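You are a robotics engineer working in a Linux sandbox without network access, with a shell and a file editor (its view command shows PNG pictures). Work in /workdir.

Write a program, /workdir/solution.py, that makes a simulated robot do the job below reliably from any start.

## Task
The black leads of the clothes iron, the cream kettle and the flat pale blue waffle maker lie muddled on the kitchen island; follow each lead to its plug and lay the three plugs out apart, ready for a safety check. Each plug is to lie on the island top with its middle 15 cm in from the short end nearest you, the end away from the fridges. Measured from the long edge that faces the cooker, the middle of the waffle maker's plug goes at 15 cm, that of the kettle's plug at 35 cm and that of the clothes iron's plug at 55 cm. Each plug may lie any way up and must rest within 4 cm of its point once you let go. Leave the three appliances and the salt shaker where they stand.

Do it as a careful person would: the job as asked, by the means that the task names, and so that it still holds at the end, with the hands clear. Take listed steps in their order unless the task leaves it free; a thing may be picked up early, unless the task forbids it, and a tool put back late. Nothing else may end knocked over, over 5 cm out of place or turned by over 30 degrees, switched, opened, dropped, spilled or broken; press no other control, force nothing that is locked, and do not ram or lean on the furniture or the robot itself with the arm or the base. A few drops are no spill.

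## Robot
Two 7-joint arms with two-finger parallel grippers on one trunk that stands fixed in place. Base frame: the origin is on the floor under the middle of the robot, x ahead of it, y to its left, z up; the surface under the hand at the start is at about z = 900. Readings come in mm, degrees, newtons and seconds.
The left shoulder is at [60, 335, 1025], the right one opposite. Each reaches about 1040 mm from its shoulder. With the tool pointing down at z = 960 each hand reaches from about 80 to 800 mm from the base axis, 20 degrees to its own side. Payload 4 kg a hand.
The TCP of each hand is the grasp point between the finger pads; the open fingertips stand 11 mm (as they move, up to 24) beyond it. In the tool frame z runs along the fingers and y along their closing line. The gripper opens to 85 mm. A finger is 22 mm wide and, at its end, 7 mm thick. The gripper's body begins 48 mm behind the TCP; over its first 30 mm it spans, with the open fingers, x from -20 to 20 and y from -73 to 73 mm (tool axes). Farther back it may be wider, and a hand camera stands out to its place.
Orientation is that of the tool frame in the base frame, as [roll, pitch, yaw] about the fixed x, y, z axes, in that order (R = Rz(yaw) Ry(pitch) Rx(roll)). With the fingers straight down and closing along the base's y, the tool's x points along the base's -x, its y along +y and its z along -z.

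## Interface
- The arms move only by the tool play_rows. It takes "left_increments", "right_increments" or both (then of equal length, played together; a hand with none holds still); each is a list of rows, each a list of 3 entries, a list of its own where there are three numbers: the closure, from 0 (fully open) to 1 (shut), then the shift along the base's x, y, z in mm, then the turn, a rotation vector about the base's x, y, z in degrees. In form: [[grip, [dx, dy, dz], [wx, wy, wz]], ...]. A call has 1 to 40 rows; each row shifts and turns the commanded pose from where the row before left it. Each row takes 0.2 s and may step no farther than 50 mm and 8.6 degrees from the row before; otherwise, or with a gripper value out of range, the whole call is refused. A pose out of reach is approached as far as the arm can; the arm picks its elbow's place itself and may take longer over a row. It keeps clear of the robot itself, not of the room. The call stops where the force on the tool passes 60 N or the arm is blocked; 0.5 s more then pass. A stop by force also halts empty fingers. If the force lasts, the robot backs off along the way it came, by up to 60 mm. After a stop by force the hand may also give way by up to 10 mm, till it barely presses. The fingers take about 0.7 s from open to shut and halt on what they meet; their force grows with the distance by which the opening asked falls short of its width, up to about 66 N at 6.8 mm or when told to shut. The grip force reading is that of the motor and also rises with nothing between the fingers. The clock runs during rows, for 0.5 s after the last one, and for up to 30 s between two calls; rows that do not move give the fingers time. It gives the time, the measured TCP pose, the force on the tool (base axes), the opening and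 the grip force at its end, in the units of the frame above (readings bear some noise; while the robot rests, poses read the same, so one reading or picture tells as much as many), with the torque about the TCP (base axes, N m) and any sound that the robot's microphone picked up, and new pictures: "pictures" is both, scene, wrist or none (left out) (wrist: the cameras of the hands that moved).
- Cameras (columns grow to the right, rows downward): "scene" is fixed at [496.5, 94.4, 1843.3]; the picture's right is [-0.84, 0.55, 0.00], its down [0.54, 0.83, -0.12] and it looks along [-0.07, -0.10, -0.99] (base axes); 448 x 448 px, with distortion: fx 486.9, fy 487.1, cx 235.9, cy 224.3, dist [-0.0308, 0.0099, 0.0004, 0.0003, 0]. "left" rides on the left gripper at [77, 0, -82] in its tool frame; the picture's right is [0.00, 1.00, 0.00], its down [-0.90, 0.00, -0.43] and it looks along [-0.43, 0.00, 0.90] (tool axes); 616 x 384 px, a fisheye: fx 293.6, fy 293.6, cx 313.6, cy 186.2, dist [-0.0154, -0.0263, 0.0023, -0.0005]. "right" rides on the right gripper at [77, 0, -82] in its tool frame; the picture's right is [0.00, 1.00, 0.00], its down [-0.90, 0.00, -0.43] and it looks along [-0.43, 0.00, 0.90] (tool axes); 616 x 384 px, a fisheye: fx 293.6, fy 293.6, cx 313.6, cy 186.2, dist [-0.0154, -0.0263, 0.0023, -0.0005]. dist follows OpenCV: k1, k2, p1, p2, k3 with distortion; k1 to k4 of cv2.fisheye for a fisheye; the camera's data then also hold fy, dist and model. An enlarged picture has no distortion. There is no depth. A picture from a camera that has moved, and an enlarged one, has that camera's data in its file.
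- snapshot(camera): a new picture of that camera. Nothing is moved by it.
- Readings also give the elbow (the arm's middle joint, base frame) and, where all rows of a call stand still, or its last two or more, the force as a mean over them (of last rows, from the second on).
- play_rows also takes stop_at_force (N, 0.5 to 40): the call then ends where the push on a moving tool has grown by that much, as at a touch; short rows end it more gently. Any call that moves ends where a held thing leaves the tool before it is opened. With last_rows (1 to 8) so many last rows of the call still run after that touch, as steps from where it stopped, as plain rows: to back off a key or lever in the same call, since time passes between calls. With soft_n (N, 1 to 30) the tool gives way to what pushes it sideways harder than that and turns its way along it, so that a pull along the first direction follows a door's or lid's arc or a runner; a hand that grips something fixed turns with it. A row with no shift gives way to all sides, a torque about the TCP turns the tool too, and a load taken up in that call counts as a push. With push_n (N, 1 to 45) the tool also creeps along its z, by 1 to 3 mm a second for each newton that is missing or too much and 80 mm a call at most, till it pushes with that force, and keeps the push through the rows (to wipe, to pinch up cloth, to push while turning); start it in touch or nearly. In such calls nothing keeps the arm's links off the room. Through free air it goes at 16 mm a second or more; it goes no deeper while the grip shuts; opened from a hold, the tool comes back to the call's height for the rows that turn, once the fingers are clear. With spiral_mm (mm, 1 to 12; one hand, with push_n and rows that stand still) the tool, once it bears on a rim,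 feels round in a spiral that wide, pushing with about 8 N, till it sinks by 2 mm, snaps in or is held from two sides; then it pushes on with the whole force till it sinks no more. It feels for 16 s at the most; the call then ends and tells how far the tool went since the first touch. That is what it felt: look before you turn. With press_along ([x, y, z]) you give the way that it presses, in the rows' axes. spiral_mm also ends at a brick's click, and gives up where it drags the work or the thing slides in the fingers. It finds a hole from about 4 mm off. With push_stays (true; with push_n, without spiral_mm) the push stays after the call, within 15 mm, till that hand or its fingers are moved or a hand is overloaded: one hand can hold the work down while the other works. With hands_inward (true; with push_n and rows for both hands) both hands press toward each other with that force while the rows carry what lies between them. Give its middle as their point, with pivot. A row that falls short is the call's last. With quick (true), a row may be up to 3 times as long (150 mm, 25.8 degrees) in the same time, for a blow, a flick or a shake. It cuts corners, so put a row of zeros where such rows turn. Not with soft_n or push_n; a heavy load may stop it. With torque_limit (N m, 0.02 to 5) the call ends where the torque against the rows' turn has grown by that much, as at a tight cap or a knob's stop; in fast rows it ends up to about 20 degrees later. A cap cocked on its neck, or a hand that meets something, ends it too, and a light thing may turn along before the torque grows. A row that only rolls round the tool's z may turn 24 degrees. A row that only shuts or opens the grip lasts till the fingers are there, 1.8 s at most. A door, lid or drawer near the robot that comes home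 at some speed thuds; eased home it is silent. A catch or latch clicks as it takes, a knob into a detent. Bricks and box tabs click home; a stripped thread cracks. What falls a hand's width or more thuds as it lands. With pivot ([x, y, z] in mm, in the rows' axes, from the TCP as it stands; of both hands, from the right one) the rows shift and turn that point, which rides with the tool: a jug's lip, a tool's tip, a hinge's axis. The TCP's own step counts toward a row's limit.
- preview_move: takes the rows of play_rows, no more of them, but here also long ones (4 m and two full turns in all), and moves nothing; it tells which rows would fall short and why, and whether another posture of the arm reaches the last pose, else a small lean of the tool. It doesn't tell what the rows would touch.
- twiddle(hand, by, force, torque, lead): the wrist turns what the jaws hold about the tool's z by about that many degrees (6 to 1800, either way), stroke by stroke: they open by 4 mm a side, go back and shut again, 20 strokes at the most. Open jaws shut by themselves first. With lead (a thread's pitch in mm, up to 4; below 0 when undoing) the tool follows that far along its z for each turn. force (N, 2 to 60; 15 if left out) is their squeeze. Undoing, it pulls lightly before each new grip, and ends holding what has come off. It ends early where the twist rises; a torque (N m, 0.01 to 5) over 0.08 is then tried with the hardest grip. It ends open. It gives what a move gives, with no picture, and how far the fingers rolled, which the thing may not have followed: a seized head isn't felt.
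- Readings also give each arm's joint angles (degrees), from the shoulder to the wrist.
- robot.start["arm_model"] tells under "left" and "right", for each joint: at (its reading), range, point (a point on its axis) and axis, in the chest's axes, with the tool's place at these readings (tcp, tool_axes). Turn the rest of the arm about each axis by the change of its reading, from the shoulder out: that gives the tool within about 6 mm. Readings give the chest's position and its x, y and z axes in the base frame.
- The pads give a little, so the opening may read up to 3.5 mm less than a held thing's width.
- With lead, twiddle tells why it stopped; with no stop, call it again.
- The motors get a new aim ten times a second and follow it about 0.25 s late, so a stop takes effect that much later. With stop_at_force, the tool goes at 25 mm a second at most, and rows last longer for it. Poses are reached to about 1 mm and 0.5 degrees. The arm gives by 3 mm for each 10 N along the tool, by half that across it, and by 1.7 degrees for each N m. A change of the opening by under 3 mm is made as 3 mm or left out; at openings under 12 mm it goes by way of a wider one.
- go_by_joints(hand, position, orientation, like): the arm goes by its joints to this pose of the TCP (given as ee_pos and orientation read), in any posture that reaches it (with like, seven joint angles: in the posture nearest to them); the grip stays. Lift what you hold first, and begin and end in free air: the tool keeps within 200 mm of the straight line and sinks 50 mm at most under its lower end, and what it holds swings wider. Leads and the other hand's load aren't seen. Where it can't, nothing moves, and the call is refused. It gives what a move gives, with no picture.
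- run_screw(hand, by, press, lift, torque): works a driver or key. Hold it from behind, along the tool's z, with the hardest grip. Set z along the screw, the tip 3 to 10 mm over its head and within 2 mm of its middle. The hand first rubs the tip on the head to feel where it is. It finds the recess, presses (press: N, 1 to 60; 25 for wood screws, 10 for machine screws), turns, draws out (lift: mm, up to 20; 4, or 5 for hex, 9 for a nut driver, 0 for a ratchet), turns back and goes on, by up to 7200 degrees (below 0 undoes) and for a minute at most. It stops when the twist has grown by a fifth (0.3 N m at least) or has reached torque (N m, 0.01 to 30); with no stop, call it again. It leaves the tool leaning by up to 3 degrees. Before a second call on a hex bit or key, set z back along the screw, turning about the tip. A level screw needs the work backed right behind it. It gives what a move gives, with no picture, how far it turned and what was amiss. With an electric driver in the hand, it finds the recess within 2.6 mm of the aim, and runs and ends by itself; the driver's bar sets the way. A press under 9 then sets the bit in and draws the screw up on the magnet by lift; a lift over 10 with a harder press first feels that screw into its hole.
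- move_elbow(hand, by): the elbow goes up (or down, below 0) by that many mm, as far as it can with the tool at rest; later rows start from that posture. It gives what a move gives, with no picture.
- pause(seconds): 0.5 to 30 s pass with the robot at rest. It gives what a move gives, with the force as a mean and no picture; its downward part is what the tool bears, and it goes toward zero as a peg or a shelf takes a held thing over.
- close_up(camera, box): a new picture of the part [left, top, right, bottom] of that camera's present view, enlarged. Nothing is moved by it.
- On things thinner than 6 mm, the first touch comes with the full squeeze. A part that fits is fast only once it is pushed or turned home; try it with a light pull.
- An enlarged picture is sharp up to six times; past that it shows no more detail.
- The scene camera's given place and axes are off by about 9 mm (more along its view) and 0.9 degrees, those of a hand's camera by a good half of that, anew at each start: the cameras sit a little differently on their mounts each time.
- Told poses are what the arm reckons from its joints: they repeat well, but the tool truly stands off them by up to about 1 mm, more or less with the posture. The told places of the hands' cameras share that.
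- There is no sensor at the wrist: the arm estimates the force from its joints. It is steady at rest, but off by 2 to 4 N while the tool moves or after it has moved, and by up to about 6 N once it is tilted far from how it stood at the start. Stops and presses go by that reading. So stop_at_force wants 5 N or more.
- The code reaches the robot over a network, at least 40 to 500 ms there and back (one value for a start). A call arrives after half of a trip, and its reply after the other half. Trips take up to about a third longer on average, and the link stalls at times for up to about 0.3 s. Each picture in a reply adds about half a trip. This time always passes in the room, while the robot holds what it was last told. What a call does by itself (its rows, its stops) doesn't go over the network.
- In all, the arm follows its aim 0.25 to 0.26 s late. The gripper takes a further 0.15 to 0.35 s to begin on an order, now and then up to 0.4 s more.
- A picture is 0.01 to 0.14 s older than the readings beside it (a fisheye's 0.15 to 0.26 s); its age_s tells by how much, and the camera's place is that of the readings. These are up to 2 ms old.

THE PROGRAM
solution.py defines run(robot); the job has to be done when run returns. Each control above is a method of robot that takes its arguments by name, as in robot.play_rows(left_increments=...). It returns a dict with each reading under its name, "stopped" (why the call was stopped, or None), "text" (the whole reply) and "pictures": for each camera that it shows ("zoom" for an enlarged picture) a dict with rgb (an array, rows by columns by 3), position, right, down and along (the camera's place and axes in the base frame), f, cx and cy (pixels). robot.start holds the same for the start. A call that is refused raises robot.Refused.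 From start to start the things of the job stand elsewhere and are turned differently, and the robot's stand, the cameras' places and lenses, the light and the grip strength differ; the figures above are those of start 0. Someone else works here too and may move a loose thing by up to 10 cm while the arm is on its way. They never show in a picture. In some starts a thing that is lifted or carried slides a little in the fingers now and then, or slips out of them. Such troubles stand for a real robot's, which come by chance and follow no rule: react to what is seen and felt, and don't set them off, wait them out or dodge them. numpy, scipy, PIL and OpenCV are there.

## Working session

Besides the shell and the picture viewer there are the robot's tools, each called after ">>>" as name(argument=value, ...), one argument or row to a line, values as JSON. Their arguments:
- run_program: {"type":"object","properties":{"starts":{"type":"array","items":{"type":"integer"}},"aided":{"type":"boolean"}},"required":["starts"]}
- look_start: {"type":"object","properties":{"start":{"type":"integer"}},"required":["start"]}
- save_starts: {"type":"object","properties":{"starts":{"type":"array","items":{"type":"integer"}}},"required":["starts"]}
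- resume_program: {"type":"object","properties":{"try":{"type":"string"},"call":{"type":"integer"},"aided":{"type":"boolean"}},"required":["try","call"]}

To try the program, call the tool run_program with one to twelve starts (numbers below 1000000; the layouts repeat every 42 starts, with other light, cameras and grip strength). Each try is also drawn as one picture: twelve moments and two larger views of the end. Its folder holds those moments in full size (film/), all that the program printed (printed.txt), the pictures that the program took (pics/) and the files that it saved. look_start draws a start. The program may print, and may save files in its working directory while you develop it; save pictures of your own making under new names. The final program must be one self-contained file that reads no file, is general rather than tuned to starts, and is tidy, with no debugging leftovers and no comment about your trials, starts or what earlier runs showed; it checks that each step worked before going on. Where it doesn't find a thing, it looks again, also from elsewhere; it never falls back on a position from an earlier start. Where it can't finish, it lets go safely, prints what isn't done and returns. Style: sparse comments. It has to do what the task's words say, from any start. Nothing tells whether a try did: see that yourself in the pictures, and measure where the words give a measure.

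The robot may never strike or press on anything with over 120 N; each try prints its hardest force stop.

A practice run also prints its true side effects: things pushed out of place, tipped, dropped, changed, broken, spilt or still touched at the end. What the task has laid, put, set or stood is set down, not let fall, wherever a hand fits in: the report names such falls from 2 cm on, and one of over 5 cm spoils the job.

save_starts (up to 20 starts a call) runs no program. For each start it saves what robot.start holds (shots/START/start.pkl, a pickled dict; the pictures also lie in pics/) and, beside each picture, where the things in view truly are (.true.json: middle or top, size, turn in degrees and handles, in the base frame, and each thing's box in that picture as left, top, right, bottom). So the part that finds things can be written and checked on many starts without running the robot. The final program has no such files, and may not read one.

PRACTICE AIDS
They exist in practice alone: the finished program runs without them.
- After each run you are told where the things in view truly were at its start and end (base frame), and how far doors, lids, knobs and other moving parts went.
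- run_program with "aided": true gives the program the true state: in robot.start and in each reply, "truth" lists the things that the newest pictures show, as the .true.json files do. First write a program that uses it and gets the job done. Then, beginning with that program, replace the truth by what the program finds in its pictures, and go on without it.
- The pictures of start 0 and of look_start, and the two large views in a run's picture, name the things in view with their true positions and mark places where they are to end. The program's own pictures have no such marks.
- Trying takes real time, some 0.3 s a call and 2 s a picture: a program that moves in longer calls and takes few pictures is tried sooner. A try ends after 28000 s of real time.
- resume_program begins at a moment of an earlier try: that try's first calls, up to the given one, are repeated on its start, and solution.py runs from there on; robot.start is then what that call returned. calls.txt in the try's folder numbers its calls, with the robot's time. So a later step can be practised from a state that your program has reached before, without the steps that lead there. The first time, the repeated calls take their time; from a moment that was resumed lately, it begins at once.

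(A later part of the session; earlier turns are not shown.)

```bash
cd /workdir/dev; cat plan.py job.py dbg.py
```

```text
from rods import *

NAMES = ("waffle maker", "kettle", "clothes iron")
GOALS = np.array([(150.0, 150), (150, 350), (150, 550)])
HOVER = 70.0
UP = np.array([0, 0, 1.0, 0, 0, 0])
# The leads may behave like any of these: stiffness (N mm^2), and the curvature (1/mm) beyond which they take a set.
CORDS = np.array([(4000, 0.007), (6000, 0.012), (17000, 0.011)])
# A swing: how far the plug overshoots (turn, u, v), what share of that shift stays, the plug's spin,
# what share of the spin is done half-way, and how far the path bulges there (u, v).
SWING_RANGE = np.array([(-110, -120, -120, 0, -300, 0, -110, -110), (110, 120, 120, 0.5, 300, 0.9, 110, 110)])
SWING_SPREAD = np.array([20, 20, 20, 0.1, 18, 0.15, 22, 22])
Grip = collections.namedtuple("Grip", "cost hand pose width widest opening")
Carry = collections.namedtuple("Carry", "cost grip poses swing rebound")


def crossings(first, second):
    """Where two curves cross, seen from above: the sense of each crossing and whether the first lies on top."""
    def cross(a, b):
        return a[..., 0] * b[..., 1] - a[..., 1] * b[..., 0]

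    a, b, offset = np.diff(first, axis=0)[:, None], np.diff(second, axis=0)[None], second[None, :-1] - first[:-1, None]
    area = cross(a, b) + 1e-9
    s, t = cross(offset, b) / area, cross(offset, a) / area
    i, j = np.nonzero((s >= 0) & (s < 1) & (t >= 0) & (t < 1) & (abs(area) > 1e-6))
    return np.sign(area[i, j]), s[i, j] * a[i, 0, 2] - t[i, j] * b[0, j, 2] > offset[i, j, 2]


def clasps(first, second):
    sense, above = crossings(first, second)
    return min(abs(sense[above].sum()), abs(sense[~above].sum()))


class Scene:
    """What a survey found, in the island's axes."""

    def __init__(self, island, solid, kettle, plugs, leads, strays, margin=0.0):
        self.island, self.kettle, self.plugs, self.leads, self.strays, self.margin = island, kettle, plugs, leads, strays, margin
        self.solid = spatial.cKDTree(solid)
        self.loose = spatial.cKDTree(np.vstack([leads, (0, 0, -1000)]))

    def certainty(self):
        """One for each plug found, and up to one more as the naming is plainly better than any other."""
        return sum(plug is not None for plug in self.plugs) + min(self.margin / 15, 1)

    def crowding(self, poses):
        """Above 0 where the hand comes near an appliance, the top or a standing loop; about 1 at a touch."""
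        balls = self.island.from_base(hand_balls(poses))
        hard = self.solid.query(balls, distance_upper_bound=90)[0] - HAND[:, 3]
        hard[..., 6:] = np.minimum(hard[..., 6:], balls[..., 6:, 2] - HAND[6:, 3] - 20)
        soft = (self.loose.query(balls[..., 4:, :], distance_upper_bound=70)[0] - HAND[4:, 3]).min(-1)
        return (1 - hard.min(-1) / 22).clip(min=0) ** 2 + 0.15 * (1 - soft / 8).clip(0, 2)

    def middle(self, kind):
        """The middle of body and pins; the pins' side is known where the plug stands on them."""
        plug = self.plugs[kind]
        standing = plug.axes[2, 2] > 0.5 and plug.centre[2] > 22
        return plug.points(np.array([0, 0, -9.5 * standing]))[:2]

    def error(self, kind):
        return norm(self.middle(kind) - GOALS[kind]) if self.plugs[kind] else np.inf

    def grips(self, kind):
        """Ways to take a plug, by its body or by its sleeve, the best first."""
        plug, island = self.plugs[kind], self.island
        x, y, z = plug.axes.T
        bodies = [other.points(BALLS[:, :3] * 1.1) for other in self.plugs if other and other is not plug]
        holds = [(abs(shift) * 0.5, (0, shift, 0), x, 36, 56) for shift in (0, -8, 8, 15)]
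        holds += [(14, (0, -13, 0), z, 23, 60), (22, (0, -33, 1), unit(np.cross(y, (0, 0, 1))), 11, 34)]
        pitch, roll, depth = grid(range(-40, 41, 10), range(-24, 25, 8), (13, 7, 2)).reshape(-1, 3).T
        found = []
        for cost, local, across, width, opening in holds:
            along = turn(across * pitch[:, None]) @ unit((0, 0, -1) + across * across[2])
            axes = np.stack([np.cross(across, along), across + 0 * along, along], -1) @ turn(roll[:, None] * (1, 0, 0))
            spot = plug.points(np.array(local))
            tip, lean = spot + axes[..., 2] * depth[:, None], np.degrees(np.arccos(-axes[:, 2, 2]))
            floor = tip[:, 2] - 11 * abs(axes[:, 2, 0]) - (opening / 2 + 7) * abs(axes[:, 2, 1])
            leads = self.leads[norm(self.leads - plug.points(SLEEVE)) > (22 if width == 11 else 0)]
            risk = 0
            for others, weight in ((np.vstack([leads, *bodies]), 1), (self.strays, 0.25)):
                a, b, c = np.moveaxis((others[norm(others - spot) < 100] - tip[:, None]) @ axes, -1, 0)
                pinch = np.minimum.reduce([18 - abs(a), abs(b) - width / 2 + 6, opening / 2 + 14 - abs(b), 7 - c])
                throat = np.minimum(16 - abs(a), -depth[:, None] - c) * (abs(b) < width / 2)
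                risk = np.maximum(risk, weight * (pinch.clip(0, 9) ** 2 + 2.5 * throat.clip(0, 6)).max(1, initial=0))
            total = cost + risk + 0.7 * (13 - depth) + 0.15 * lean + (0.1 * abs(roll) if width == 11 else 0.05 * roll ** 2)
            keep = (lean < 48) & (floor > 2)
            tcp = island.to_base(tip - axes[..., 2] * finger_tip(width))[keep]
            widest = width + 2.5 + (width == 36) * (abs(roll) / 3.5) + (width == 23) * 20
            for hand, flip in itertools.product(SIDE, (0, 180)) if keep.any() else ():
                poses = pose_of(hand, tcp, island.axes.T @ axes[keep] @ turn([0, 0, flip]))
                found += [Grip(price, hand, pose, width, most, opening) for price, pose, most
                          in zip(total[keep] + self.awkwardness(hand, poses), poses, widest[keep])]
        return sorted(found, key=lambda grip: grip.cost)

    def awkwardness(self, hand, poses):
        return 80 * np.maximum(strain(hand, poses), strain(hand, drawn_back(poses, HOVER))) + 100 * self.crowding(poses)

    def squeeze(self, kind, way, obstacles):
        """How much too near a path comes to the other plugs, the appliances, the rim and the end of the lead's reach."""
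        points = between(way, 10)
        gaps = [norm(points - other) - 62 for other in obstacles]
        gaps.append(self.solid.query(np.column_stack([points, np.full(len(points), 60)]))[0] - 45)
        if kind != IRON:
            gaps.append(0.92 * (LENGTHS[kind] + 33) - norm(points - self.plugs[kind].lead[-1, :2]))
        gaps.append(np.minimum.reduce([points[:, 0], points[:, 1], WIDTH - points[:, 1]]) - 60)
        return sum((min(gap[0], 0) - gap.min()).clip(min=0) for gap in gaps)

    def ways(self, kind, start, target, obstacles):
        """Paths over the top, straight or round another plug, each with its cost."""
        side = turn([0, 0, 90])[:2, :2] @ unit(target - start)
        beside = [other + d * side for other in obstacles if norm(other - (start + target) / 2) < norm(target - start) / 2 + 70
                  for d in (-85, 85)]
        ways = [np.array([start, target])] + [np.array([start, via, target]) for via in beside + [(start + target) / 2 - (70, 0)]]
        squeezes = [self.squeeze(kind, way, obstacles) for way in ways]
        return [(0.02 * squeeze ** 2 + 0.015 * norm(np.diff(way, axis=0)).sum(), way) for way, squeeze in zip(ways, squeezes) if squeeze < 40]

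    def resting_places(self, kind):
        if kind == IRON:
            return []
        outlet = self.plugs[kind].lead[-1, :2]
        return [outlet + 0.7 * (LENGTHS[kind] + 33) * turn([0, 0, angle])[:2, 0] for angle in range(115, 246, 26)]

    def next_move(self, pending, effort):
        """The first of the series of carries that brings the plugs home with the fewest leads hooked together."""
        kinds = [kind for kind in range(3) if self.plugs[kind]]
        states, done = [(0.0, {kind: self.plugs[kind].curve() for kind in kinds}, frozenset(pending), None)], []
        for height in 200 + 20 * np.arange(5):
            grown = {}
            for cost, curves, away, first in states:
                for kind in kinds:
                    start, rest = curves[kind][-1, :2], [curves[other] for other in kinds if other != kind]
                    pinned = sum((~crossings(curves[kind], curve)[1]).sum() * (1 if curve[-1, 2] < 200 else 0.2) for curve in rest)
                    price = cost + 12 + 35 * min(pinned, 2) + effort[kind] * (1 if first is None else 0.3)
                    for spot, target in enumerate([GOALS[kind]] + self.resting_places(kind)):
                        if norm(target - start) < (60 if spot else 0 if kind in away else np.inf):
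                            continue
                        for toll, way in self.ways(kind, start, target, [curve[-1, :2] for curve in rest]):
                            after = {**curves, kind: np.vstack([curves[kind], np.column_stack([way, np.full(len(way), height)])])}
                            left = away | {kind} if spot else away - {kind}
                            state = price + toll + 20 * (spot > 0), after, left, first or (kind, way, not spot)
                            score = state[0] + self.muddle(after)
                            key = left, tuple(int(curve[-1, 1]) for curve in after.values()), round(score - state[0])
                            if not left:
                                done.append((score, state[3]))
                            if key not in grown or score + 17 * len(left) < grown[key][0]:
                                grown[key] = score + 17 * len(left), state
            bound = min((score for score, _ in done), default=np.inf)
            states = [state for _, state in sorted(grown.values(), key=lambda entry: entry[0])
                      if state[0] + 14 * max(len(state[2]), 1) < bound][:25]
        return min(done, key=lambda entry: entry[0]) if done else None

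    @staticmethod
    def muddle(curves):
        ends = {kind: np.vstack([curve, (*curve[-1, :2], 500), (-500, GOALS[kind, 1], 500)]) for kind, curve in curves.items()}
        return sum(20 * clasps(curves[a], curves[b]) if b == IRON else 60 * clasps(ends[a], ends[b])
                   for a, b in itertools.combinations(curves, 2))

    def free_spot(self, kind, aim):
        """A spot close to the aim where no lead would lie under the plug."""
        staying = self.leads[spatial.cKDTree(self.plugs[kind].lead[:90]).query(self.leads)[0] > 4]
        if not len(staying):
            return aim
        offsets = np.vstack([(0, 0), 6 * circle(12)[:, :2], 12 * circle(12)[:, :2]])
        gap = spatial.cKDTree(staying[:, :2]).query(aim + offsets)[0]
        return aim + offsets[(0.6 * norm(offsets) + (22 - gap).clip(min=0)).argmin()]

    def put(self, kind, hand, first, spot, spin, keep, outward):
        """The hand's poses with the plug over the spot and spun round; they keep a share of their lean, and lean outward."""
        plug, island, last = self.plugs[kind], self.island, first.copy()
        last[:, 3] += spin
        last[:, 4:] = keep[:, None] * first[:, 4:] @ turn([0, 0, spin])[:2, :2].T
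        last[:, 4:] += outward[:, None] * unit(np.cross(island.to_base([*spot, 0]) - shoulder(hand), (0, 0, 1)))[:2]
        change = island.axes @ tool_axes(last) @ tool_axes(first).transpose(0, 2, 1) @ island.axes.T
        held = change @ (island.from_base(first[:, :3]) - (*self.middle(kind), plug.centre[2]))[..., None]
        last[:, :3] = island.to_base((*spot, plug.centre[2]) + held[..., 0])
        return last, change @ plug.axes

    def carry(self, kind, way, grips, swing):
        """The handiest grip for this swing, and the hand's poses from there to the release."""
        plug, further, past, (stay, spin, early), bulge = self.plugs[kind], swing[0], swing[1:3], swing[3:6], swing[6:]
        way = np.array([way[0], (way[1] if len(way) > 2 else way.mean(0)) + bulge, way[-1] + past, way[-1] + stay * past])
        share = np.array([[0], [early], [1]])
        toll = 0.02 * self.squeeze(kind, way, [other.centre[:2] for other in self.plugs if other and other is not plug]) ** 2
        lift, found = np.clip(60 - plug.centre[2], 18, 35), []
        for hand in SIDE:
            own = [grip for grip in grips if grip.hand == hand][:40]
            pick, keep, outward = grid(range(len(own)), (1, 0.5, 0), (0, 15)).reshape(-1, 3).T
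            own = [own[int(i)] for i in pick]
            first = np.array([grip.pose for grip in own])
            peak, _ = self.put(kind, hand, first, way[-2], spin + further, keep, outward)
            last, axes = self.put(kind, hand, first, way[-1], spin, keep, outward)
            roll, pitch = np.degrees(np.arcsin(axes[:, 2, :2].clip(-1, 1))).T
            total = (np.array([grip.cost for grip in own]) + 0.01 * abs(first[:, 3] - PARK[hand][3]) + 0.05 * norm(last[:, 4:])
                     + 0.5 * abs(roll - np.degrees(np.arcsin(plug.axes[2, 0]))) + 0.3 * (abs(pitch - 10) - 20).clip(min=0)
                     + 80 * strain(hand, np.array([peak, last, drawn_back(last, HOVER)])).max(0))
            for i in np.argsort(total)[[0, 2, 6, 14, 30]]:
                poses = first[i] + share * (peak[i] - first[i])
                poses[:, :2] += (way[:-1] - way[0] - share * (way[-2] - way[0])) @ self.island.axes[:2, :2]
                poses = np.vstack([first[i], np.vstack([poses, last[i]]) + lift * UP, last[i]])
                swept = between([drawn_back(first[i], HOVER), *poses, drawn_back(last[i], HOVER)], 7)
                found.append((total[i] + 80 * strain(hand, swept).max() + 100 * self.crowding(swept).max(), own[i], poses))
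        cost, grip, poses = min(found, key=lambda entry: entry[0])
        return Carry(cost + toll + 0.015 * (abs(spin) + abs(further) + norm(past) + norm(bulge)), grip, poses, swing, None)

    def rehearse(self, kind, aim, carries, cords):
        """Plays the carries through with a model of the leads, and adds to their cost what comes of them."""
        plugs = {other: plug for other, plug in enumerate(self.plugs[:IRON]) if plug and plug.traced}
        count = int(max(norm(np.diff(carry.poses, axis=0)).sum() for carry in carries) / 12) + 2
        poses = np.repeat([resample(carry.poses, count) for carry in carries], len(cords), 0).swapaxes(0, 1)
        axes, places = self.island.axes @ tool_axes(poses), self.island.from_base(poses[..., None, :3])
        hands = places[0] + GRIPPER[:, :6].reshape(-1, 3) @ axes[0].swapaxes(-1, -2)
        rods = Rods(plugs, self.kettle, self.plugs[WAFFLE].lead[-1, 0] if WAFFLE in plugs else np.inf,
                    np.tile(cords, (len(carries), 1)), kind, hands.reshape(len(hands), -1, 2, 3))
        feet = places + (rods.points()[1][:, rods.feet[kind]] - places[0]) @ axes[0] @ axes.swapaxes(-1, -2)
        feet = np.concatenate([feet, feet[[-1] * 3]])
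        clearance = (feet[..., 2] - FEET[:, 3]).min(-1, keepdims=True)
        feet[..., 2] -= np.concatenate([clearance[:-3].clip(max=0), clearance[-3:]])
        tug = np.sort([rods.step(step) for step in feet[1:]][2:-3], 0)[-2]
        rods.let_go()
        for _ in range(22):
< truncated lines 221-327 >
...if not arms.arrived(hand, pose):  #dbg
                log('   OFF', hand, pose.round(), (arms.pose(hand) - pose).round(), np.round(arms.reading[hand + '_joint angles']))  #dbg
        return all(arms.arrived(hand, pose) for hand, pose in targets.items())

    def look_pose(self, hand, look, spread):
        """The usual pose, or one near it; further from it where that is crowded or earlier looks fell short."""
        offsets = self.dice.normal(size=(40, 6)) * (14, 14, 8, 7, 2, 2) * np.linspace(spread, spread + 2.5, 40)[:, None]
        offsets[:, 2] = abs(offsets[:, 2])
        poses = np.r_[self.island.to_base(look[:3]), look[3:]] + offsets
        return poses[(100 * self.scene.crowding(poses) + 40 * strain(hand, poses) + np.linspace(0, 4, 40)).argmin()]

    def photograph(self, spread):
        views, leaving = [], {}
        for hand in sorted(SIDE, key=lambda hand: hand != self.last_hand):
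            self.arms.closure[hand] = 0.0
            for look in LOOKS[hand][::-1 if hand == self.last_hand else 1]:
                self.travel({hand: self.look_pose(hand, look, spread), **leaving}, "wrist")
                if hand in self.arms.reading.get("pictures", ()):
                    views.append(self.view(hand))
                leaving = {}
            leaving = {hand: PARK[hand]}
        self.travel(leaving)
        for hand in SIDE:
            self.arms.unwind(hand)
        return views + [self.overview(), self.zoom((110, 380), (130, 520))]

    def among_leads(self, points):
        u, v, _ = np.moveaxis(self.island.from_base(points), -1, 0)
        return (u > 25) & (u < 380) & (v > 30) & (v < WIDTH - 30) & (norm(points[..., :2] - self.kettle) > 115)

    def interpret(self, views):
        """The scene that the views show, or None where they don't agree."""
        if not self.calibrated:
            for error in self.mounts.values():
                error[:] = 0
        fit = calibrate(views, views[-2], self.among_leads, self.kettle, not self.calibrated)
        log('  fit', fit and round(fit, 2))  #dbg
        if fit is None or fit < 1.0:
            self.calibrated = False
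            return None
        if not self.calibrated:
            self.wide.place()
            edges, found = find_island(views[:-1] + [self.wide], self.island, 70, 3)
            shift, self.island = norm(found.origin - self.island.origin), Island(found.to_base([3, 3, 0])[:2], found.heading)
            log('  island %.2f' % edges, DBG.frame(self.island))  #dbg
            self.calibrated = edges > 0.15 and shift < 45
            if not self.calibrated:
                return None
        island = self.island
        kettle, rim = find_kettle(views, self.kettle, 110)
        blue = find_blue(views[:-1], island, kettle)
        if rim < 25 or blue is None:
            return None
        self.kettle = kettle
        solid = island.from_base(np.vstack([*blue, kettle_points(views[:-1], kettle)]))
        axis = island.from_base(np.r_[kettle, TOP])[:2]
        tracer = Tracer(Hull(views[::-1], island, kettle), axis, find_outlets(island.from_base(blue[0]), axis), solid)

        def cost(result):
            return result[0] + sum(min(norm(plug.centre[:2] - self.expected[kind]) / 8, 15) if plug else 15
                                   for kind, plug in enumerate(result[1]) if kind in self.expected)

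        if not tracer.plugs:
            return None
        results = sorted(tracer.solve(), key=cost)
        _, plugs, through = results[0]
        leads = np.vstack([plug.lead for plug in plugs if plug] + [through])
        strays = tracer.marks[spatial.cKDTree(leads).query(tracer.marks)[0] > 7]
        scene = Scene(island, solid, axis, plugs, leads, strays, cost(results[1]) - cost(results[0]))
        DBG.survey(self, views, scene, tracer)  #dbg
        return scene

    def survey(self):
        """Look until all three plugs are found and it is plain whose they are."""
        best = None
        for attempt in range(4):
            scene = self.interpret(self.photograph(min(self.failures + attempt, 2)))
            if scene and (best is None or scene.certainty() > best.certainty() - 0.1):
                best = self.scene = scene
            if best and best.certainty() >= (3.99, 3, 2, 1)[attempt]:
                self.expected.update({kind: plug.centre[:2] for kind, plug in enumerate(best.plugs) if plug})
                return
        raise GiveUp("the plugs can't be made out")

    def in_place(self, view, plug):
        """Whether a fresh view still shows the plug where the survey found it."""
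        depth = view.within(self.island.to_base(plug.points(BALLS[:, :3])), self.kettle)
        log('   in place', np.sort(depth)[:4].round(1))  #dbg
        return np.sort(depth)[1] > -2

    def grips(self, kind):
        """The ways to take a plug; those like a grip that failed come later."""
        grips = self.scene.grips(kind)
        for failed in self.shunned:
            gaps = norm(np.array([grip.pose for grip in grips])[:, :3] - failed.pose[:3]) / 25
            grips = [grip._replace(cost=grip.cost + (gap < 1) * (10 + 25 * (grip.width == failed.width) * max(1 - gap, 0.3)))
                     for grip, gap in zip(grips, gaps)]
        return sorted(grips, key=lambda grip: grip.cost)

    def choose(self, pending):
        """The next carry: which plug, which way, whether that takes it home, and how the hand does it."""
        scene = self.scene
        grips = [self.grips(kind) if plug else [] for kind, plug in enumerate(scene.plugs)]
        effort = [own[0].cost if own else 1e4 for own in grips]
        move = scene.next_move(pending, effort)
        if move is None:
            kind = min(pending, key=effort.__getitem__)
            move = 0, (kind, np.array([scene.plugs[kind].centre[:2], GOALS[kind]]), True)
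        kind, way, home = move[1]
        if not grips[kind]:
            return None
        way = way.copy()
        if home:
            way[-1] = scene.free_spot(kind, way[-1])
        cords = CORDS * (1 + min(self.rebounds[kind], 4) * np.array([0.35, 0.12]))
        carry = scene.handling(kind, way, grips[kind], cords, self.past[kind] * home, self.dice)
        log('MOVE', 'WKI'[kind], 'home' if home else 'ASIDE', 'score %.0f' % move[0], 'effort', np.round(effort), 'way', way.round().ravel())  #dbg
        log('   cost %.0f' % carry.cost, carry.grip.hand, carry.poses[0].round(), 'width', carry.grip.width, 'swing', carry.swing.round(1), 'reb', carry.rebound is not None and carry.rebound.round())  #dbg
        return kind, way[-1], home, carry

    def take(self, plug, grip):
        arms, hand = self.arms, grip.hand
        if not self.travel({hand: drawn_back(grip.pose, HOVER)}, "wrist") or not self.in_place(self.view(hand), plug):
            return False
        arms.jaws(hand, grip.opening)
        arms.move(hand, [drawn_back(grip.pose, 45)], step=15)
        arms.move(hand, [grip.pose], step=5, stop_at_force=10)
        DBG.show('   down')  #dbg
        if norm(arms.pose(hand)[:3] - grip.pose[:3]) > 6:
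            return False
        held = arms.jaws(hand, max(grip.width - 16, 0))
        DBG.show('   grip %.1f' % held)  #dbg
        return grip.width - 3.5 < held < grip.widest

    def carry(self, hand, poses):
        """Lift, cross over and set down by touch. Where the lead tugs, the plug is set down short of that place."""
        arms = self.arms
        stopped = arms.move(hand, poses[1:-2], step=5, swing=4, stop_at_force=9)
        DBG.show('   peak')  #dbg
        beyond = norm((arms.pose(hand) - poses[-3])[:2]) < norm((poses[-2] - poses[-3])[:2])
        if not stopped or beyond and "left the tool" not in stopped:
            stopped = arms.move(hand, poses[-2:-1], step=5, swing=4, stop_at_force=9)
        DBG.show('   over')  #dbg
        if stopped and "left the tool" in stopped:
            return False
        pose = arms.pose(hand)
        if stopped:
            back = poses[0, :2] - pose[:2]
            pose[:2] += back * min(1, 30 / (norm(back) + 1e-9))
            arms.move(hand, [pose], step=10)
        axes, width = tool_axes(pose), arms.reading[hand + "_opening"]
        pose[2] = TOP + 3 - axes[2, 2] * finger_tip(width) + 11 * abs(axes[2, 0]) + (width / 2 + 7) * abs(axes[2, 1])
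        arms.move(hand, [pose], step=5, stop_at_force=7)
        DBG.show('   set  z%.0f' % arms.pose(hand)[2])  #dbg
        return not stopped

    def release(self, hand, opening):
        arms = self.arms
        if arms.pose(hand)[2] < TOP + 100:
            for width, distance in ((max(opening, 56), 24), (85, HOVER - 24)):
                arms.jaws(hand, width)
                arms.move(hand, [drawn_back(arms.pose(hand), distance)], step=12)
        DBG.show('   free')  #dbg

    def shift_one(self, pending):
        choice = self.choose(pending) if pending else None
        if choice is None:
            self.failures += 1
            return self.survey()
        kind, aim, home, (_, grip, poses, swing, _) = choice
        hand = self.last_hand = grip.hand
        DBG.act = dict(kind=kind, hand=hand, poses=poses, width=grip.width, stages=[], swing=swing)  #dbg
        taken = self.take(self.scene.plugs[kind], grip)
        carried = taken and self.carry(hand, poses)
        self.release(hand, grip.opening)
        self.failures = 0 if carried else self.failures + 1
        if carried:
            self.expected[kind] = aim
        else:
            log('   FAILED', 'carry' if taken else 'take')  #dbg
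            self.shunned.append(grip)
        self.survey()
        if carried and home and self.scene.plugs[kind]:
            rebound = self.scene.middle(kind) - aim
            self.rebounds[kind] += norm(rebound) > 24
            past = swing[1:3] - rebound
            self.past[kind] = past * (norm(rebound) > 24) * min(1, 80 / (norm(past) + 1e-9))

    def astray(self, tolerance):
        return [kind for kind in range(3) if self.scene.error(kind) > tolerance]

    def work(self):
        self.get_bearings()
        self.survey()
        for count in range(MOVES):
            pending = self.astray(35) or self.astray(np.interp(count, (4, 12), (24, 30)))
            if not pending:
                self.robot.pause(seconds=2)
                view = self.overview()
                if all(self.in_place(view, plug) for plug in self.scene.plugs):
                    return
            self.shift_one([kind for kind in pending if self.scene.plugs[kind]])
        if self.astray(35):
            raise GiveUp("too many tries")


def run(robot):
    robot = DBG.wrap(robot)  #dbg
    job = Job(robot)
    DBG.job = job  #dbg
    try:
        job.work()
        print("The three plugs lie at their points.")
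    except (GiveUp, robot.Refused) as reason:
        print("Not done (%s): the plug of the %s." % (reason, " and of the ".join(NAMES[kind] for kind in job.astray(35))))
    finally:  #dbg
        DBG.finish()  #dbg
import pickle as _pickle, time as _time


class _Dbg:
    N = ['waffle iron plug', 'kettle base plug', 'iron plug']
    U = np.array([1, -1, 0]) / 2 ** .5
    V = np.array([1, 1, 0]) / 2 ** .5

    def __init__(s):
        s.T, s.T0, s.O, s.n, s.clock, s.t0, s.notes = {}, {}, None, 0, 0, _time.time(), []
        np.set_printoptions(linewidth=220, suppress=True)

    def log(s, *a):
        t = ' '.join(map(str, a))
        for k in ('FAILED', 'OFF', 'ASIDE', 'MOVE', 'left the tool', 'WRONG', 'MISSING', 'unwind'):
            if k in t: s.notes.append(k)
        with open('log.txt', 'a') as f: f.write(t + '\n')

    def upd(s, r):
        s.clock = r.get('clock', s.clock)
        for t in r.get('truth') or ():
            s.T[t['name']] = t; s.T0.setdefault(t['name'], t)
        if s.O is None and 'island top' in s.T: s.O = np.array(s.T['island top']['top']) - 630 * s.U - 351 * s.V
        if s.O is None and 'kettle base' in s.T: s.O = np.array([*s.T['kettle base']['centre'][:2], 900]) - 419 * s.U - 336 * s.V

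    def wrap(s, robot):
        s.robot = robot; s.upd(robot.start)

        class P:
            def __getattr__(self, k):
                f = getattr(robot, k)
                if k in ('start', 'Refused'): return f
                def g(**kw):
                    r = f(**kw); s.upd(r); return r
                return g
        return P()

    def uv(s, p):
        d = np.array(p) - s.O; return np.array([d @ s.U, d @ s.V, d[2]])

    def frame(s, isl):
        if s.O is None: return isl.origin.round(), round(isl.heading, 1)
        return [(s.uv(isl.to_base([150, v, 0]))[:2] - (150, v)).round().tolist() for v in (150, 550)]

    def kettle(s, k):
        return (k - s.T['kettle base']['centre'][:2]).round() if 'kettle base' in s.T else k.round()

    def errs(s):
        return np.array([norm(s.uv(s.T[n]['centre'])[:2] - g) for n, g in zip(s.N, GOALS)]).round()

    def shifts(s):
        return {n: round(float(norm(np.array(t['centre']) - s.T0[n]['centre']))) for n, t in s.T.items()
                if 'centre' in t and 'plug' not in n and 'cord' not in n and norm(np.array(t['centre']) - s.T0[n]['centre']) > 2}

    act = None

    def show(s, tag):
        if s.act: s.act['stages'].append((tag.split()[0], s.job.arms.pose(s.act['hand']), {n: s.T.get(n) for n in s.N}, s.job.arms.reading[s.act['hand'] + '_opening']))
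        if s.O is None: return s.log(tag, 't%.0f' % s.clock)
        s.log('%-14s' % tag, ' '.join('%s(%4d,%4d,%3d) y%4d t%3d' % (n[0], *s.uv(s.T[n]['centre']), wrap(s.T[n]['yaw'] + 135), s.T[n]['tilt']) for n in s.N), s.errs(), 't%.0f' % s.clock, s.shifts() or '')

    def survey(s, job, views, scene, tracer):
        msg = ''
        for k, (p, n) in enumerate(zip(scene.plugs, s.N)):
            if not p: msg += '| MISSING '; continue
            msg += '| %s m%d L%d ' % (scene.middle(k).round(), p.misfit, 5 * len(p.lead))
            if n in s.T:
                ax = scene.island.axes.T @ p.axes; e = norm(scene.island.to_base([*scene.middle(k), 0])[:2] - s.T[n]['centre'][:2])
                msg += 'e%d y%d t%d/%d %s' % (e, wrap(bearing(ax[:, 0]) - s.T[n]['yaw']), np.degrees(np.arccos(ax[2, 2])), s.T[n]['tilt'], 'WRONG ' * int(e > 25))
        s.log('SURVEY %d margin %.0f' % (s.n, scene.margin), msg, 'strays', len(scene.strays))
        s.show('  truth')
        _pickle.dump(dict(pics=[dict(v.picture, cam=v.camera) for v in views], mounts=job.mounts, nudges=[v.nudge for v in views], O=s.O, K=job.kettle,
                          island=(job.island.origin[:2], job.island.heading), T=dict(s.T), solid=scene.solid.data, outlets=tracer.outlets,
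                          plugs=[p and vars(p) for p in scene.plugs], leads=scene.leads, strays=scene.strays, act=s.act), open('s%d.pkl' % s.n, 'wb'))
        s.n += 1; s.act = None

    def finish(s):
        s.show('FINAL')
        print(s.errs() if s.O is not None else '', 'surveys', s.n, {k: s.notes.count(k) for k in set(s.notes)}, s.shifts(), 't%.0f real %.0f' % (s.clock, _time.time() - s.t0))


DBG = _Dbg()
log = DBG.log
```

```bash
cd /workdir/dev; sed -n 200,254p plan.py; sed -n 1,80p job.py; cat lg.sh; cat t44.py; cat t43.py
```

```text
                swept = between([drawn_back(first[i], HOVER), *poses, drawn_back(last[i], HOVER)], 7)
                found.append((total[i] + 80 * strain(hand, swept).max() + 100 * self.crowding(swept).max(), own[i], poses))
        cost, grip, poses = min(found, key=lambda entry: entry[0])
        return Carry(cost + toll + 0.015 * (abs(spin) + abs(further) + norm(past) + norm(bulge)), grip, poses, swing, None)

    def rehearse(self, kind, aim, carries, cords):
        """Plays the carries through with a model of the leads, and adds to their cost what comes of them."""
        plugs = {other: plug for other, plug in enumerate(self.plugs[:IRON]) if plug and plug.traced}
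        count = int(max(norm(np.diff(carry.poses, axis=0)).sum() for carry in carries) / 12) + 2
        poses = np.repeat([resample(carry.poses, count) for carry in carries], len(cords), 0).swapaxes(0, 1)
        axes, places = self.island.axes @ tool_axes(poses), self.island.from_base(poses[..., None, :3])
        hands = places[0] + GRIPPER[:, :6].reshape(-1, 3) @ axes[0].swapaxes(-1, -2)
        rods = Rods(plugs, self.kettle, self.plugs[WAFFLE].lead[-1, 0] if WAFFLE in plugs else np.inf,
                    np.tile(cords, (len(carries), 1)), kind, hands.reshape(len(hands), -1, 2, 3))
        feet = places + (rods.points()[1][:, rods.feet[kind]] - places[0]) @ axes[0] @ axes.swapaxes(-1, -2)
        feet = np.concatenate([feet, feet[[-1] * 3]])
        clearance = (feet[..., 2] - FEET[:, 3]).min(-1, keepdims=True)
        feet[..., 2] -= np.concatenate([clearance[:-3].clip(max=0), clearance[-3:]])
        tug = np.sort([rods.step(step) for step in feet[1:]][2:-3], 0)[-2]
        rods.let_go()
        for _ in range(22):
            rods.step()
        joints, balls = rods.points()[:2]
        before, after = feet[-1], balls[:, rods.feet[kind]]
        cost = 0.2 * norm(after - before).max(1) + 5 * (tug - 2.5).clip(min=0) + 0.3 * (10 - joints[..., :2]).clip(min=0).max((1, 2))
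        cost += 0.1 * (joints[..., 2] - 50).clip(min=0).max(1) + 10 * ((rods.corners() - 0.6).clip(min=0) ** 2).sum(1)
        for other, own in rods.feet.items():
            error = norm(balls[:, own, :2].mean(1) - (aim if other == kind else GOALS[other]))
            cost += 40 * error ** 2 / (error ** 2 + 900) + 0.2 * error
        turned = wrap(bearing((FEET[:, 1] @ after)) - bearing(FEET[:, 1] @ before))
        rebound = np.column_stack([turned, (after - before).mean(1)[:, :2]]).reshape(len(carries), -1, 3)
        if SHOW: SHOW.append((carries, joints, balls, rods, cost.reshape(len(carries), -1), tug.reshape(len(carries), -1), rebound))  #dbg
        return [carry._replace(cost=carry.cost + price, rebound=back.mean(0))
                for carry, price, back in zip(carries, cost.reshape(len(carries), -1).mean(1), rebound)]

    def handling(self, kind, way, grips, cords, past, dice):
        """A lead springs back unless it is first bent further than it is to stay; this searches for the right swing."""
        swings = np.array([(0, *past, 0.3, spin, 0.3, 0, 0) for spin in range(-270, 271, 30)])
        if kind == IRON or not self.plugs[kind].traced:
            return min((self.carry(kind, way, grips, swing) for swing in swings), key=lambda carry: carry.cost + 0.15 * abs(carry.swing[4]))
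        swings = np.tile(swings, (3, 1))
        swings[:, 0] += 0.3 * swings[:, 4]
        swings[:, 1:3] += 40 * unit(way[-1] - way[-2]) * (not past.any())
        swings[len(swings) // 3:] += dice.normal(size=swings[len(swings) // 3:].shape) * SWING_SPREAD * (1, 1, 1, 1, 1, 1, 2.5, 2.5)
        tried = []
        for parents, children in ((14, 3), (8, 5), (5, 7), (2, 12), (0, 0)):
            carries = [self.carry(kind, way, grips, swing.clip(*SWING_RANGE)) for swing in swings]
            bound = min(carry.cost for carry in carries) + 50
            tried += self.rehearse(kind, way[-1], [carry for carry in carries if carry.cost < bound], cords)
            tried.sort(key=lambda carry: carry.cost)
            unlike = [carry for i, carry in enumerate(tried) if sum(abs(carry.swing[4] - better.swing[4]) < 45 for better in tried[:i]) < 2]
            swings = [carry.swing - np.r_[carry.rebound, [0] * 5] * dice.uniform(0.5, 1.8) + dice.normal(size=8) * SWING_SPREAD * min(child, 1)
                      for carry in unlike[:parents] for child in range(children)]
        return tried[0]
SHOW = []  #dbg
from plan import *

# Poses from which the hand cameras look at the leads: u, v, z, then yaw and lean.
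LOOKS = {"right": np.array([(279, 53, 272, -66, 28, 4), (287, 95, 194, -38, 20, 11),
                            (54, 254, 198, -27, -14, -22), (-11, 137, 263, -54, -16, -28)], float),
         "left": np.array([(15, 576, 262, 226, -22, -27), (199, 450, 183, 216, -28, -18),
                           (99, 391, 162, 297, -21, -8), (69, 534, 239, 288, -26, -19)], float)}
MOVES = 12


class GiveUp(Exception):
    pass


class Job:
    def __init__(self, robot):
        self.robot, self.arms, self.dice = robot, Arms(robot), np.random.default_rng(0)
        self.mounts = {camera: np.zeros(6) for camera in ("scene", *SIDE)}
        self.calibrated, self.scene, self.wide, self.kettle, self.island = False, None, None, None, None
        self.last_hand, self.failures = "right", 0
        self.expected, self.shunned = {}, []
        self.rebounds, self.past = np.zeros(3), np.zeros((3, 2))

    def view(self, camera):
        return View(self.arms.reading["pictures"][camera], camera, self.mounts)

    def zoom(self, us, vs):
        x, y, _ = self.wide.pixel(self.island.to_base(grid(us, vs, [0])))
        box = np.clip([x.min(), y.min(), x.max(), y.max()], 0, np.tile(self.wide.rgb.shape[1::-1], 2) - 1)
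        return View(self.robot.close_up(camera="scene", box=box.astype(int).tolist())["pictures"]["zoom"], "scene", self.mounts)

    def overview(self):
        return self.zoom((-30, 420), (-30, 730))

    def get_bearings(self):
        """Find the island and the kettle roughly, so that the hands can go in for a closer look."""
        arms = self.arms
        views = [View(self.robot.start["pictures"][hand], hand, self.mounts) for hand in SIDE]
        for attempt in range(3):
            arms.play({hand: arms.rows(hand, [PARK[hand] + attempt * np.array([-40, 0, 40, 0, 0, 0])]) + arms.still(hand, 3)
                       for hand in SIDE}, pictures="both")
            self.wide = self.view("scene")
            seen = [self.wide] + views * (attempt > 0)
            edges, self.island = find_island(seen, Island((250, -100), -45), 150, 15)
            self.kettle, rim = find_kettle(seen, self.island.to_base([420, 350, 0])[:2], 240)
            log('bearings %.2f %.0f' % (edges, rim), DBG.frame(self.island), DBG.kettle(self.kettle))  #dbg
            if edges > 0.2 and rim > 6:
                break
            views += [self.view(hand) for hand in SIDE]
        solid = self.island.from_base(kettle_points([self.wide], self.kettle))
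        self.scene = Scene(self.island, solid, None, [None] * 3, np.zeros((0, 3)), np.zeros((0, 3)))

    def route(self, hand, target):
        """Waypoints to the target that keep the hand off the appliances and the leads."""
        start = self.arms.pose(hand)
        hub = self.island.to_base([90, 330 + 110 * SIDE[hand], 170])
        first, last = np.r_[hub, start[3:]], np.r_[hub, target[3:]]
        rise, above = start + UP * max(TOP + 150 - start[2], 0), target + UP * max(TOP + 150 - target[2], 0)

        def cost(way):
            swept = between([start, *way], 12)
            return 100 * self.scene.crowding(swept).max() + 40 * strain(hand, swept).max() + 0.5 * len(way)

        return min(([rise, *via, above, target] for via in ([], [first], [last], [first, last])), key=cost)

    def travel(self, targets, pictures=None):
        arms = self.arms
        for together in (True, False):
            rows = {hand: arms.rows(hand, self.route(hand, pose)) + arms.still(hand, 3 if pictures else 0) for hand, pose in targets.items()}
            if not arms.play(rows, pictures):
                break
        for hand, pose in targets.items():  #dbg
            if not arms.arrived(hand, pose):  #dbg
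                log('   OFF', hand, pose.round(), (arms.pose(hand) - pose).round(), np.round(arms.reading[hand + '_joint angles']))  #dbg
        return all(arms.arrived(hand, pose) for hand, pose in targets.items())

    def look_pose(self, hand, look, spread):
        """The usual pose, or one near it; further from it where that is crowded or earlier looks fell short."""
        offsets = self.dice.normal(size=(40, 6)) * (14, 14, 8, 7, 2, 2) * np.linspace(spread, spread + 2.5, 40)[:, None]
        offsets[:, 2] = abs(offsets[:, 2])
#!/bin/bash
for r in "$@"; do echo "== $r"; grep -v "  fit\|unwind\|in place\|  truth\|bearings\|island\|   down\|wound" /workdir/runs/$r/log.txt | grep -v "stopped in row.*F \[" | sed 's/  */ /g; s/( /(/g' | cut -c1-175; done
from sv import *
import glob,os
N=['waffle iron plug','kettle base plug','iron plug']
PINS=grid((-6.3,6.3),(-1.5,1.5),(-17,-21,-25,-29)).reshape(-1,3)
rows=[]
for f in sorted(glob.glob('/workdir/runs/01[1345]*/s*.pkl')):
    run=f.split('/')[-2]; i=int(os.path.basename(f)[1:-4]); d,isl,ps=load(run,i)
    ks=[k for k,p in enumerate(ps) if p and d['T'][N[k]]['tilt']>50 and (not d['act'] or d['act']['kind']==k)]
    if not ks: continue
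    vs=views(d); h=Hull.__new__(Hull); h.views,h.island,h.kettle=vs[::-1],isl,d['K']
    for k in ks:
        p=ps[k]; off=(isl.from_base(np.array(d['T'][N[k]]['centre']))-p.centre)@p.axes
        if abs(abs(off[2])-9.5)>4: continue
        sg=-np.sign(off[2]); A=[p.points(PINS*(1,1,s*sg)) for s in (1,-1)]
        dep=[h.measure(a,-8).clip(-8,2).mean() for a in A]
        wood=[np.mean(np.max([v.shows('wood',isl.to_base(a))*v.shows('open',isl.to_base(a))*~v.behind(d['K'],isl.to_base(a)) for v in vs],0)) for a in A]
        wm=[np.mean([v.shows('wood',isl.to_base(a)) for v in vs]) for a in A]
        print(run[4:],i,k,'tilt',d['T'][N[k]]['tilt'],'zmin',[round(a[:,2].min()) for a in A],'depth',np.round(dep,1),'wood',np.round(wood,2),np.round(wm,2),'' if dep[0]>dep[1] else 'XXX',flush=True)
import room,json,glob,pickle,sys
from room import *
for run in sys.argv[1:]:
    d=pickle.load(open(f'{run}/s0.pkl','rb')); isl=Island(*d['island']); p=json.load(open(f'{run}/pics/001_scene.json'))
    fs=sorted(glob.glob(f'{run}/film/*.png'))
    rd=lambda f:cv2.resize(cv2.imread(f)[:,120:520,::-1],(448,448),interpolation=cv2.INTER_CUBIC)
    p['rgb']=rd(fs[0]); v=View(p,'scene',d['mounts']); S=d['solid']; ax=isl.from_base(np.r_[d['K'],TOP])
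    near=norm((S-ax)[:,:2])<100
    w=Watch(v,[isl.to_base(S[near&(S[:,2]>120)]),isl.to_base(S[~near&(S[:,1]<ax[1]-90)])])
    room.DETAIL=[]; print(run[-11:],[round(float(w.shift(dict(rgb=rd(f)))),1) for f in fs[1:]], 'least plain',min(x[1] for x in room.DETAIL[::2]),min(x[1] for x in room.DETAIL[1::2]))
    if '27' in run[-2:]: print(room.DETAIL)
```

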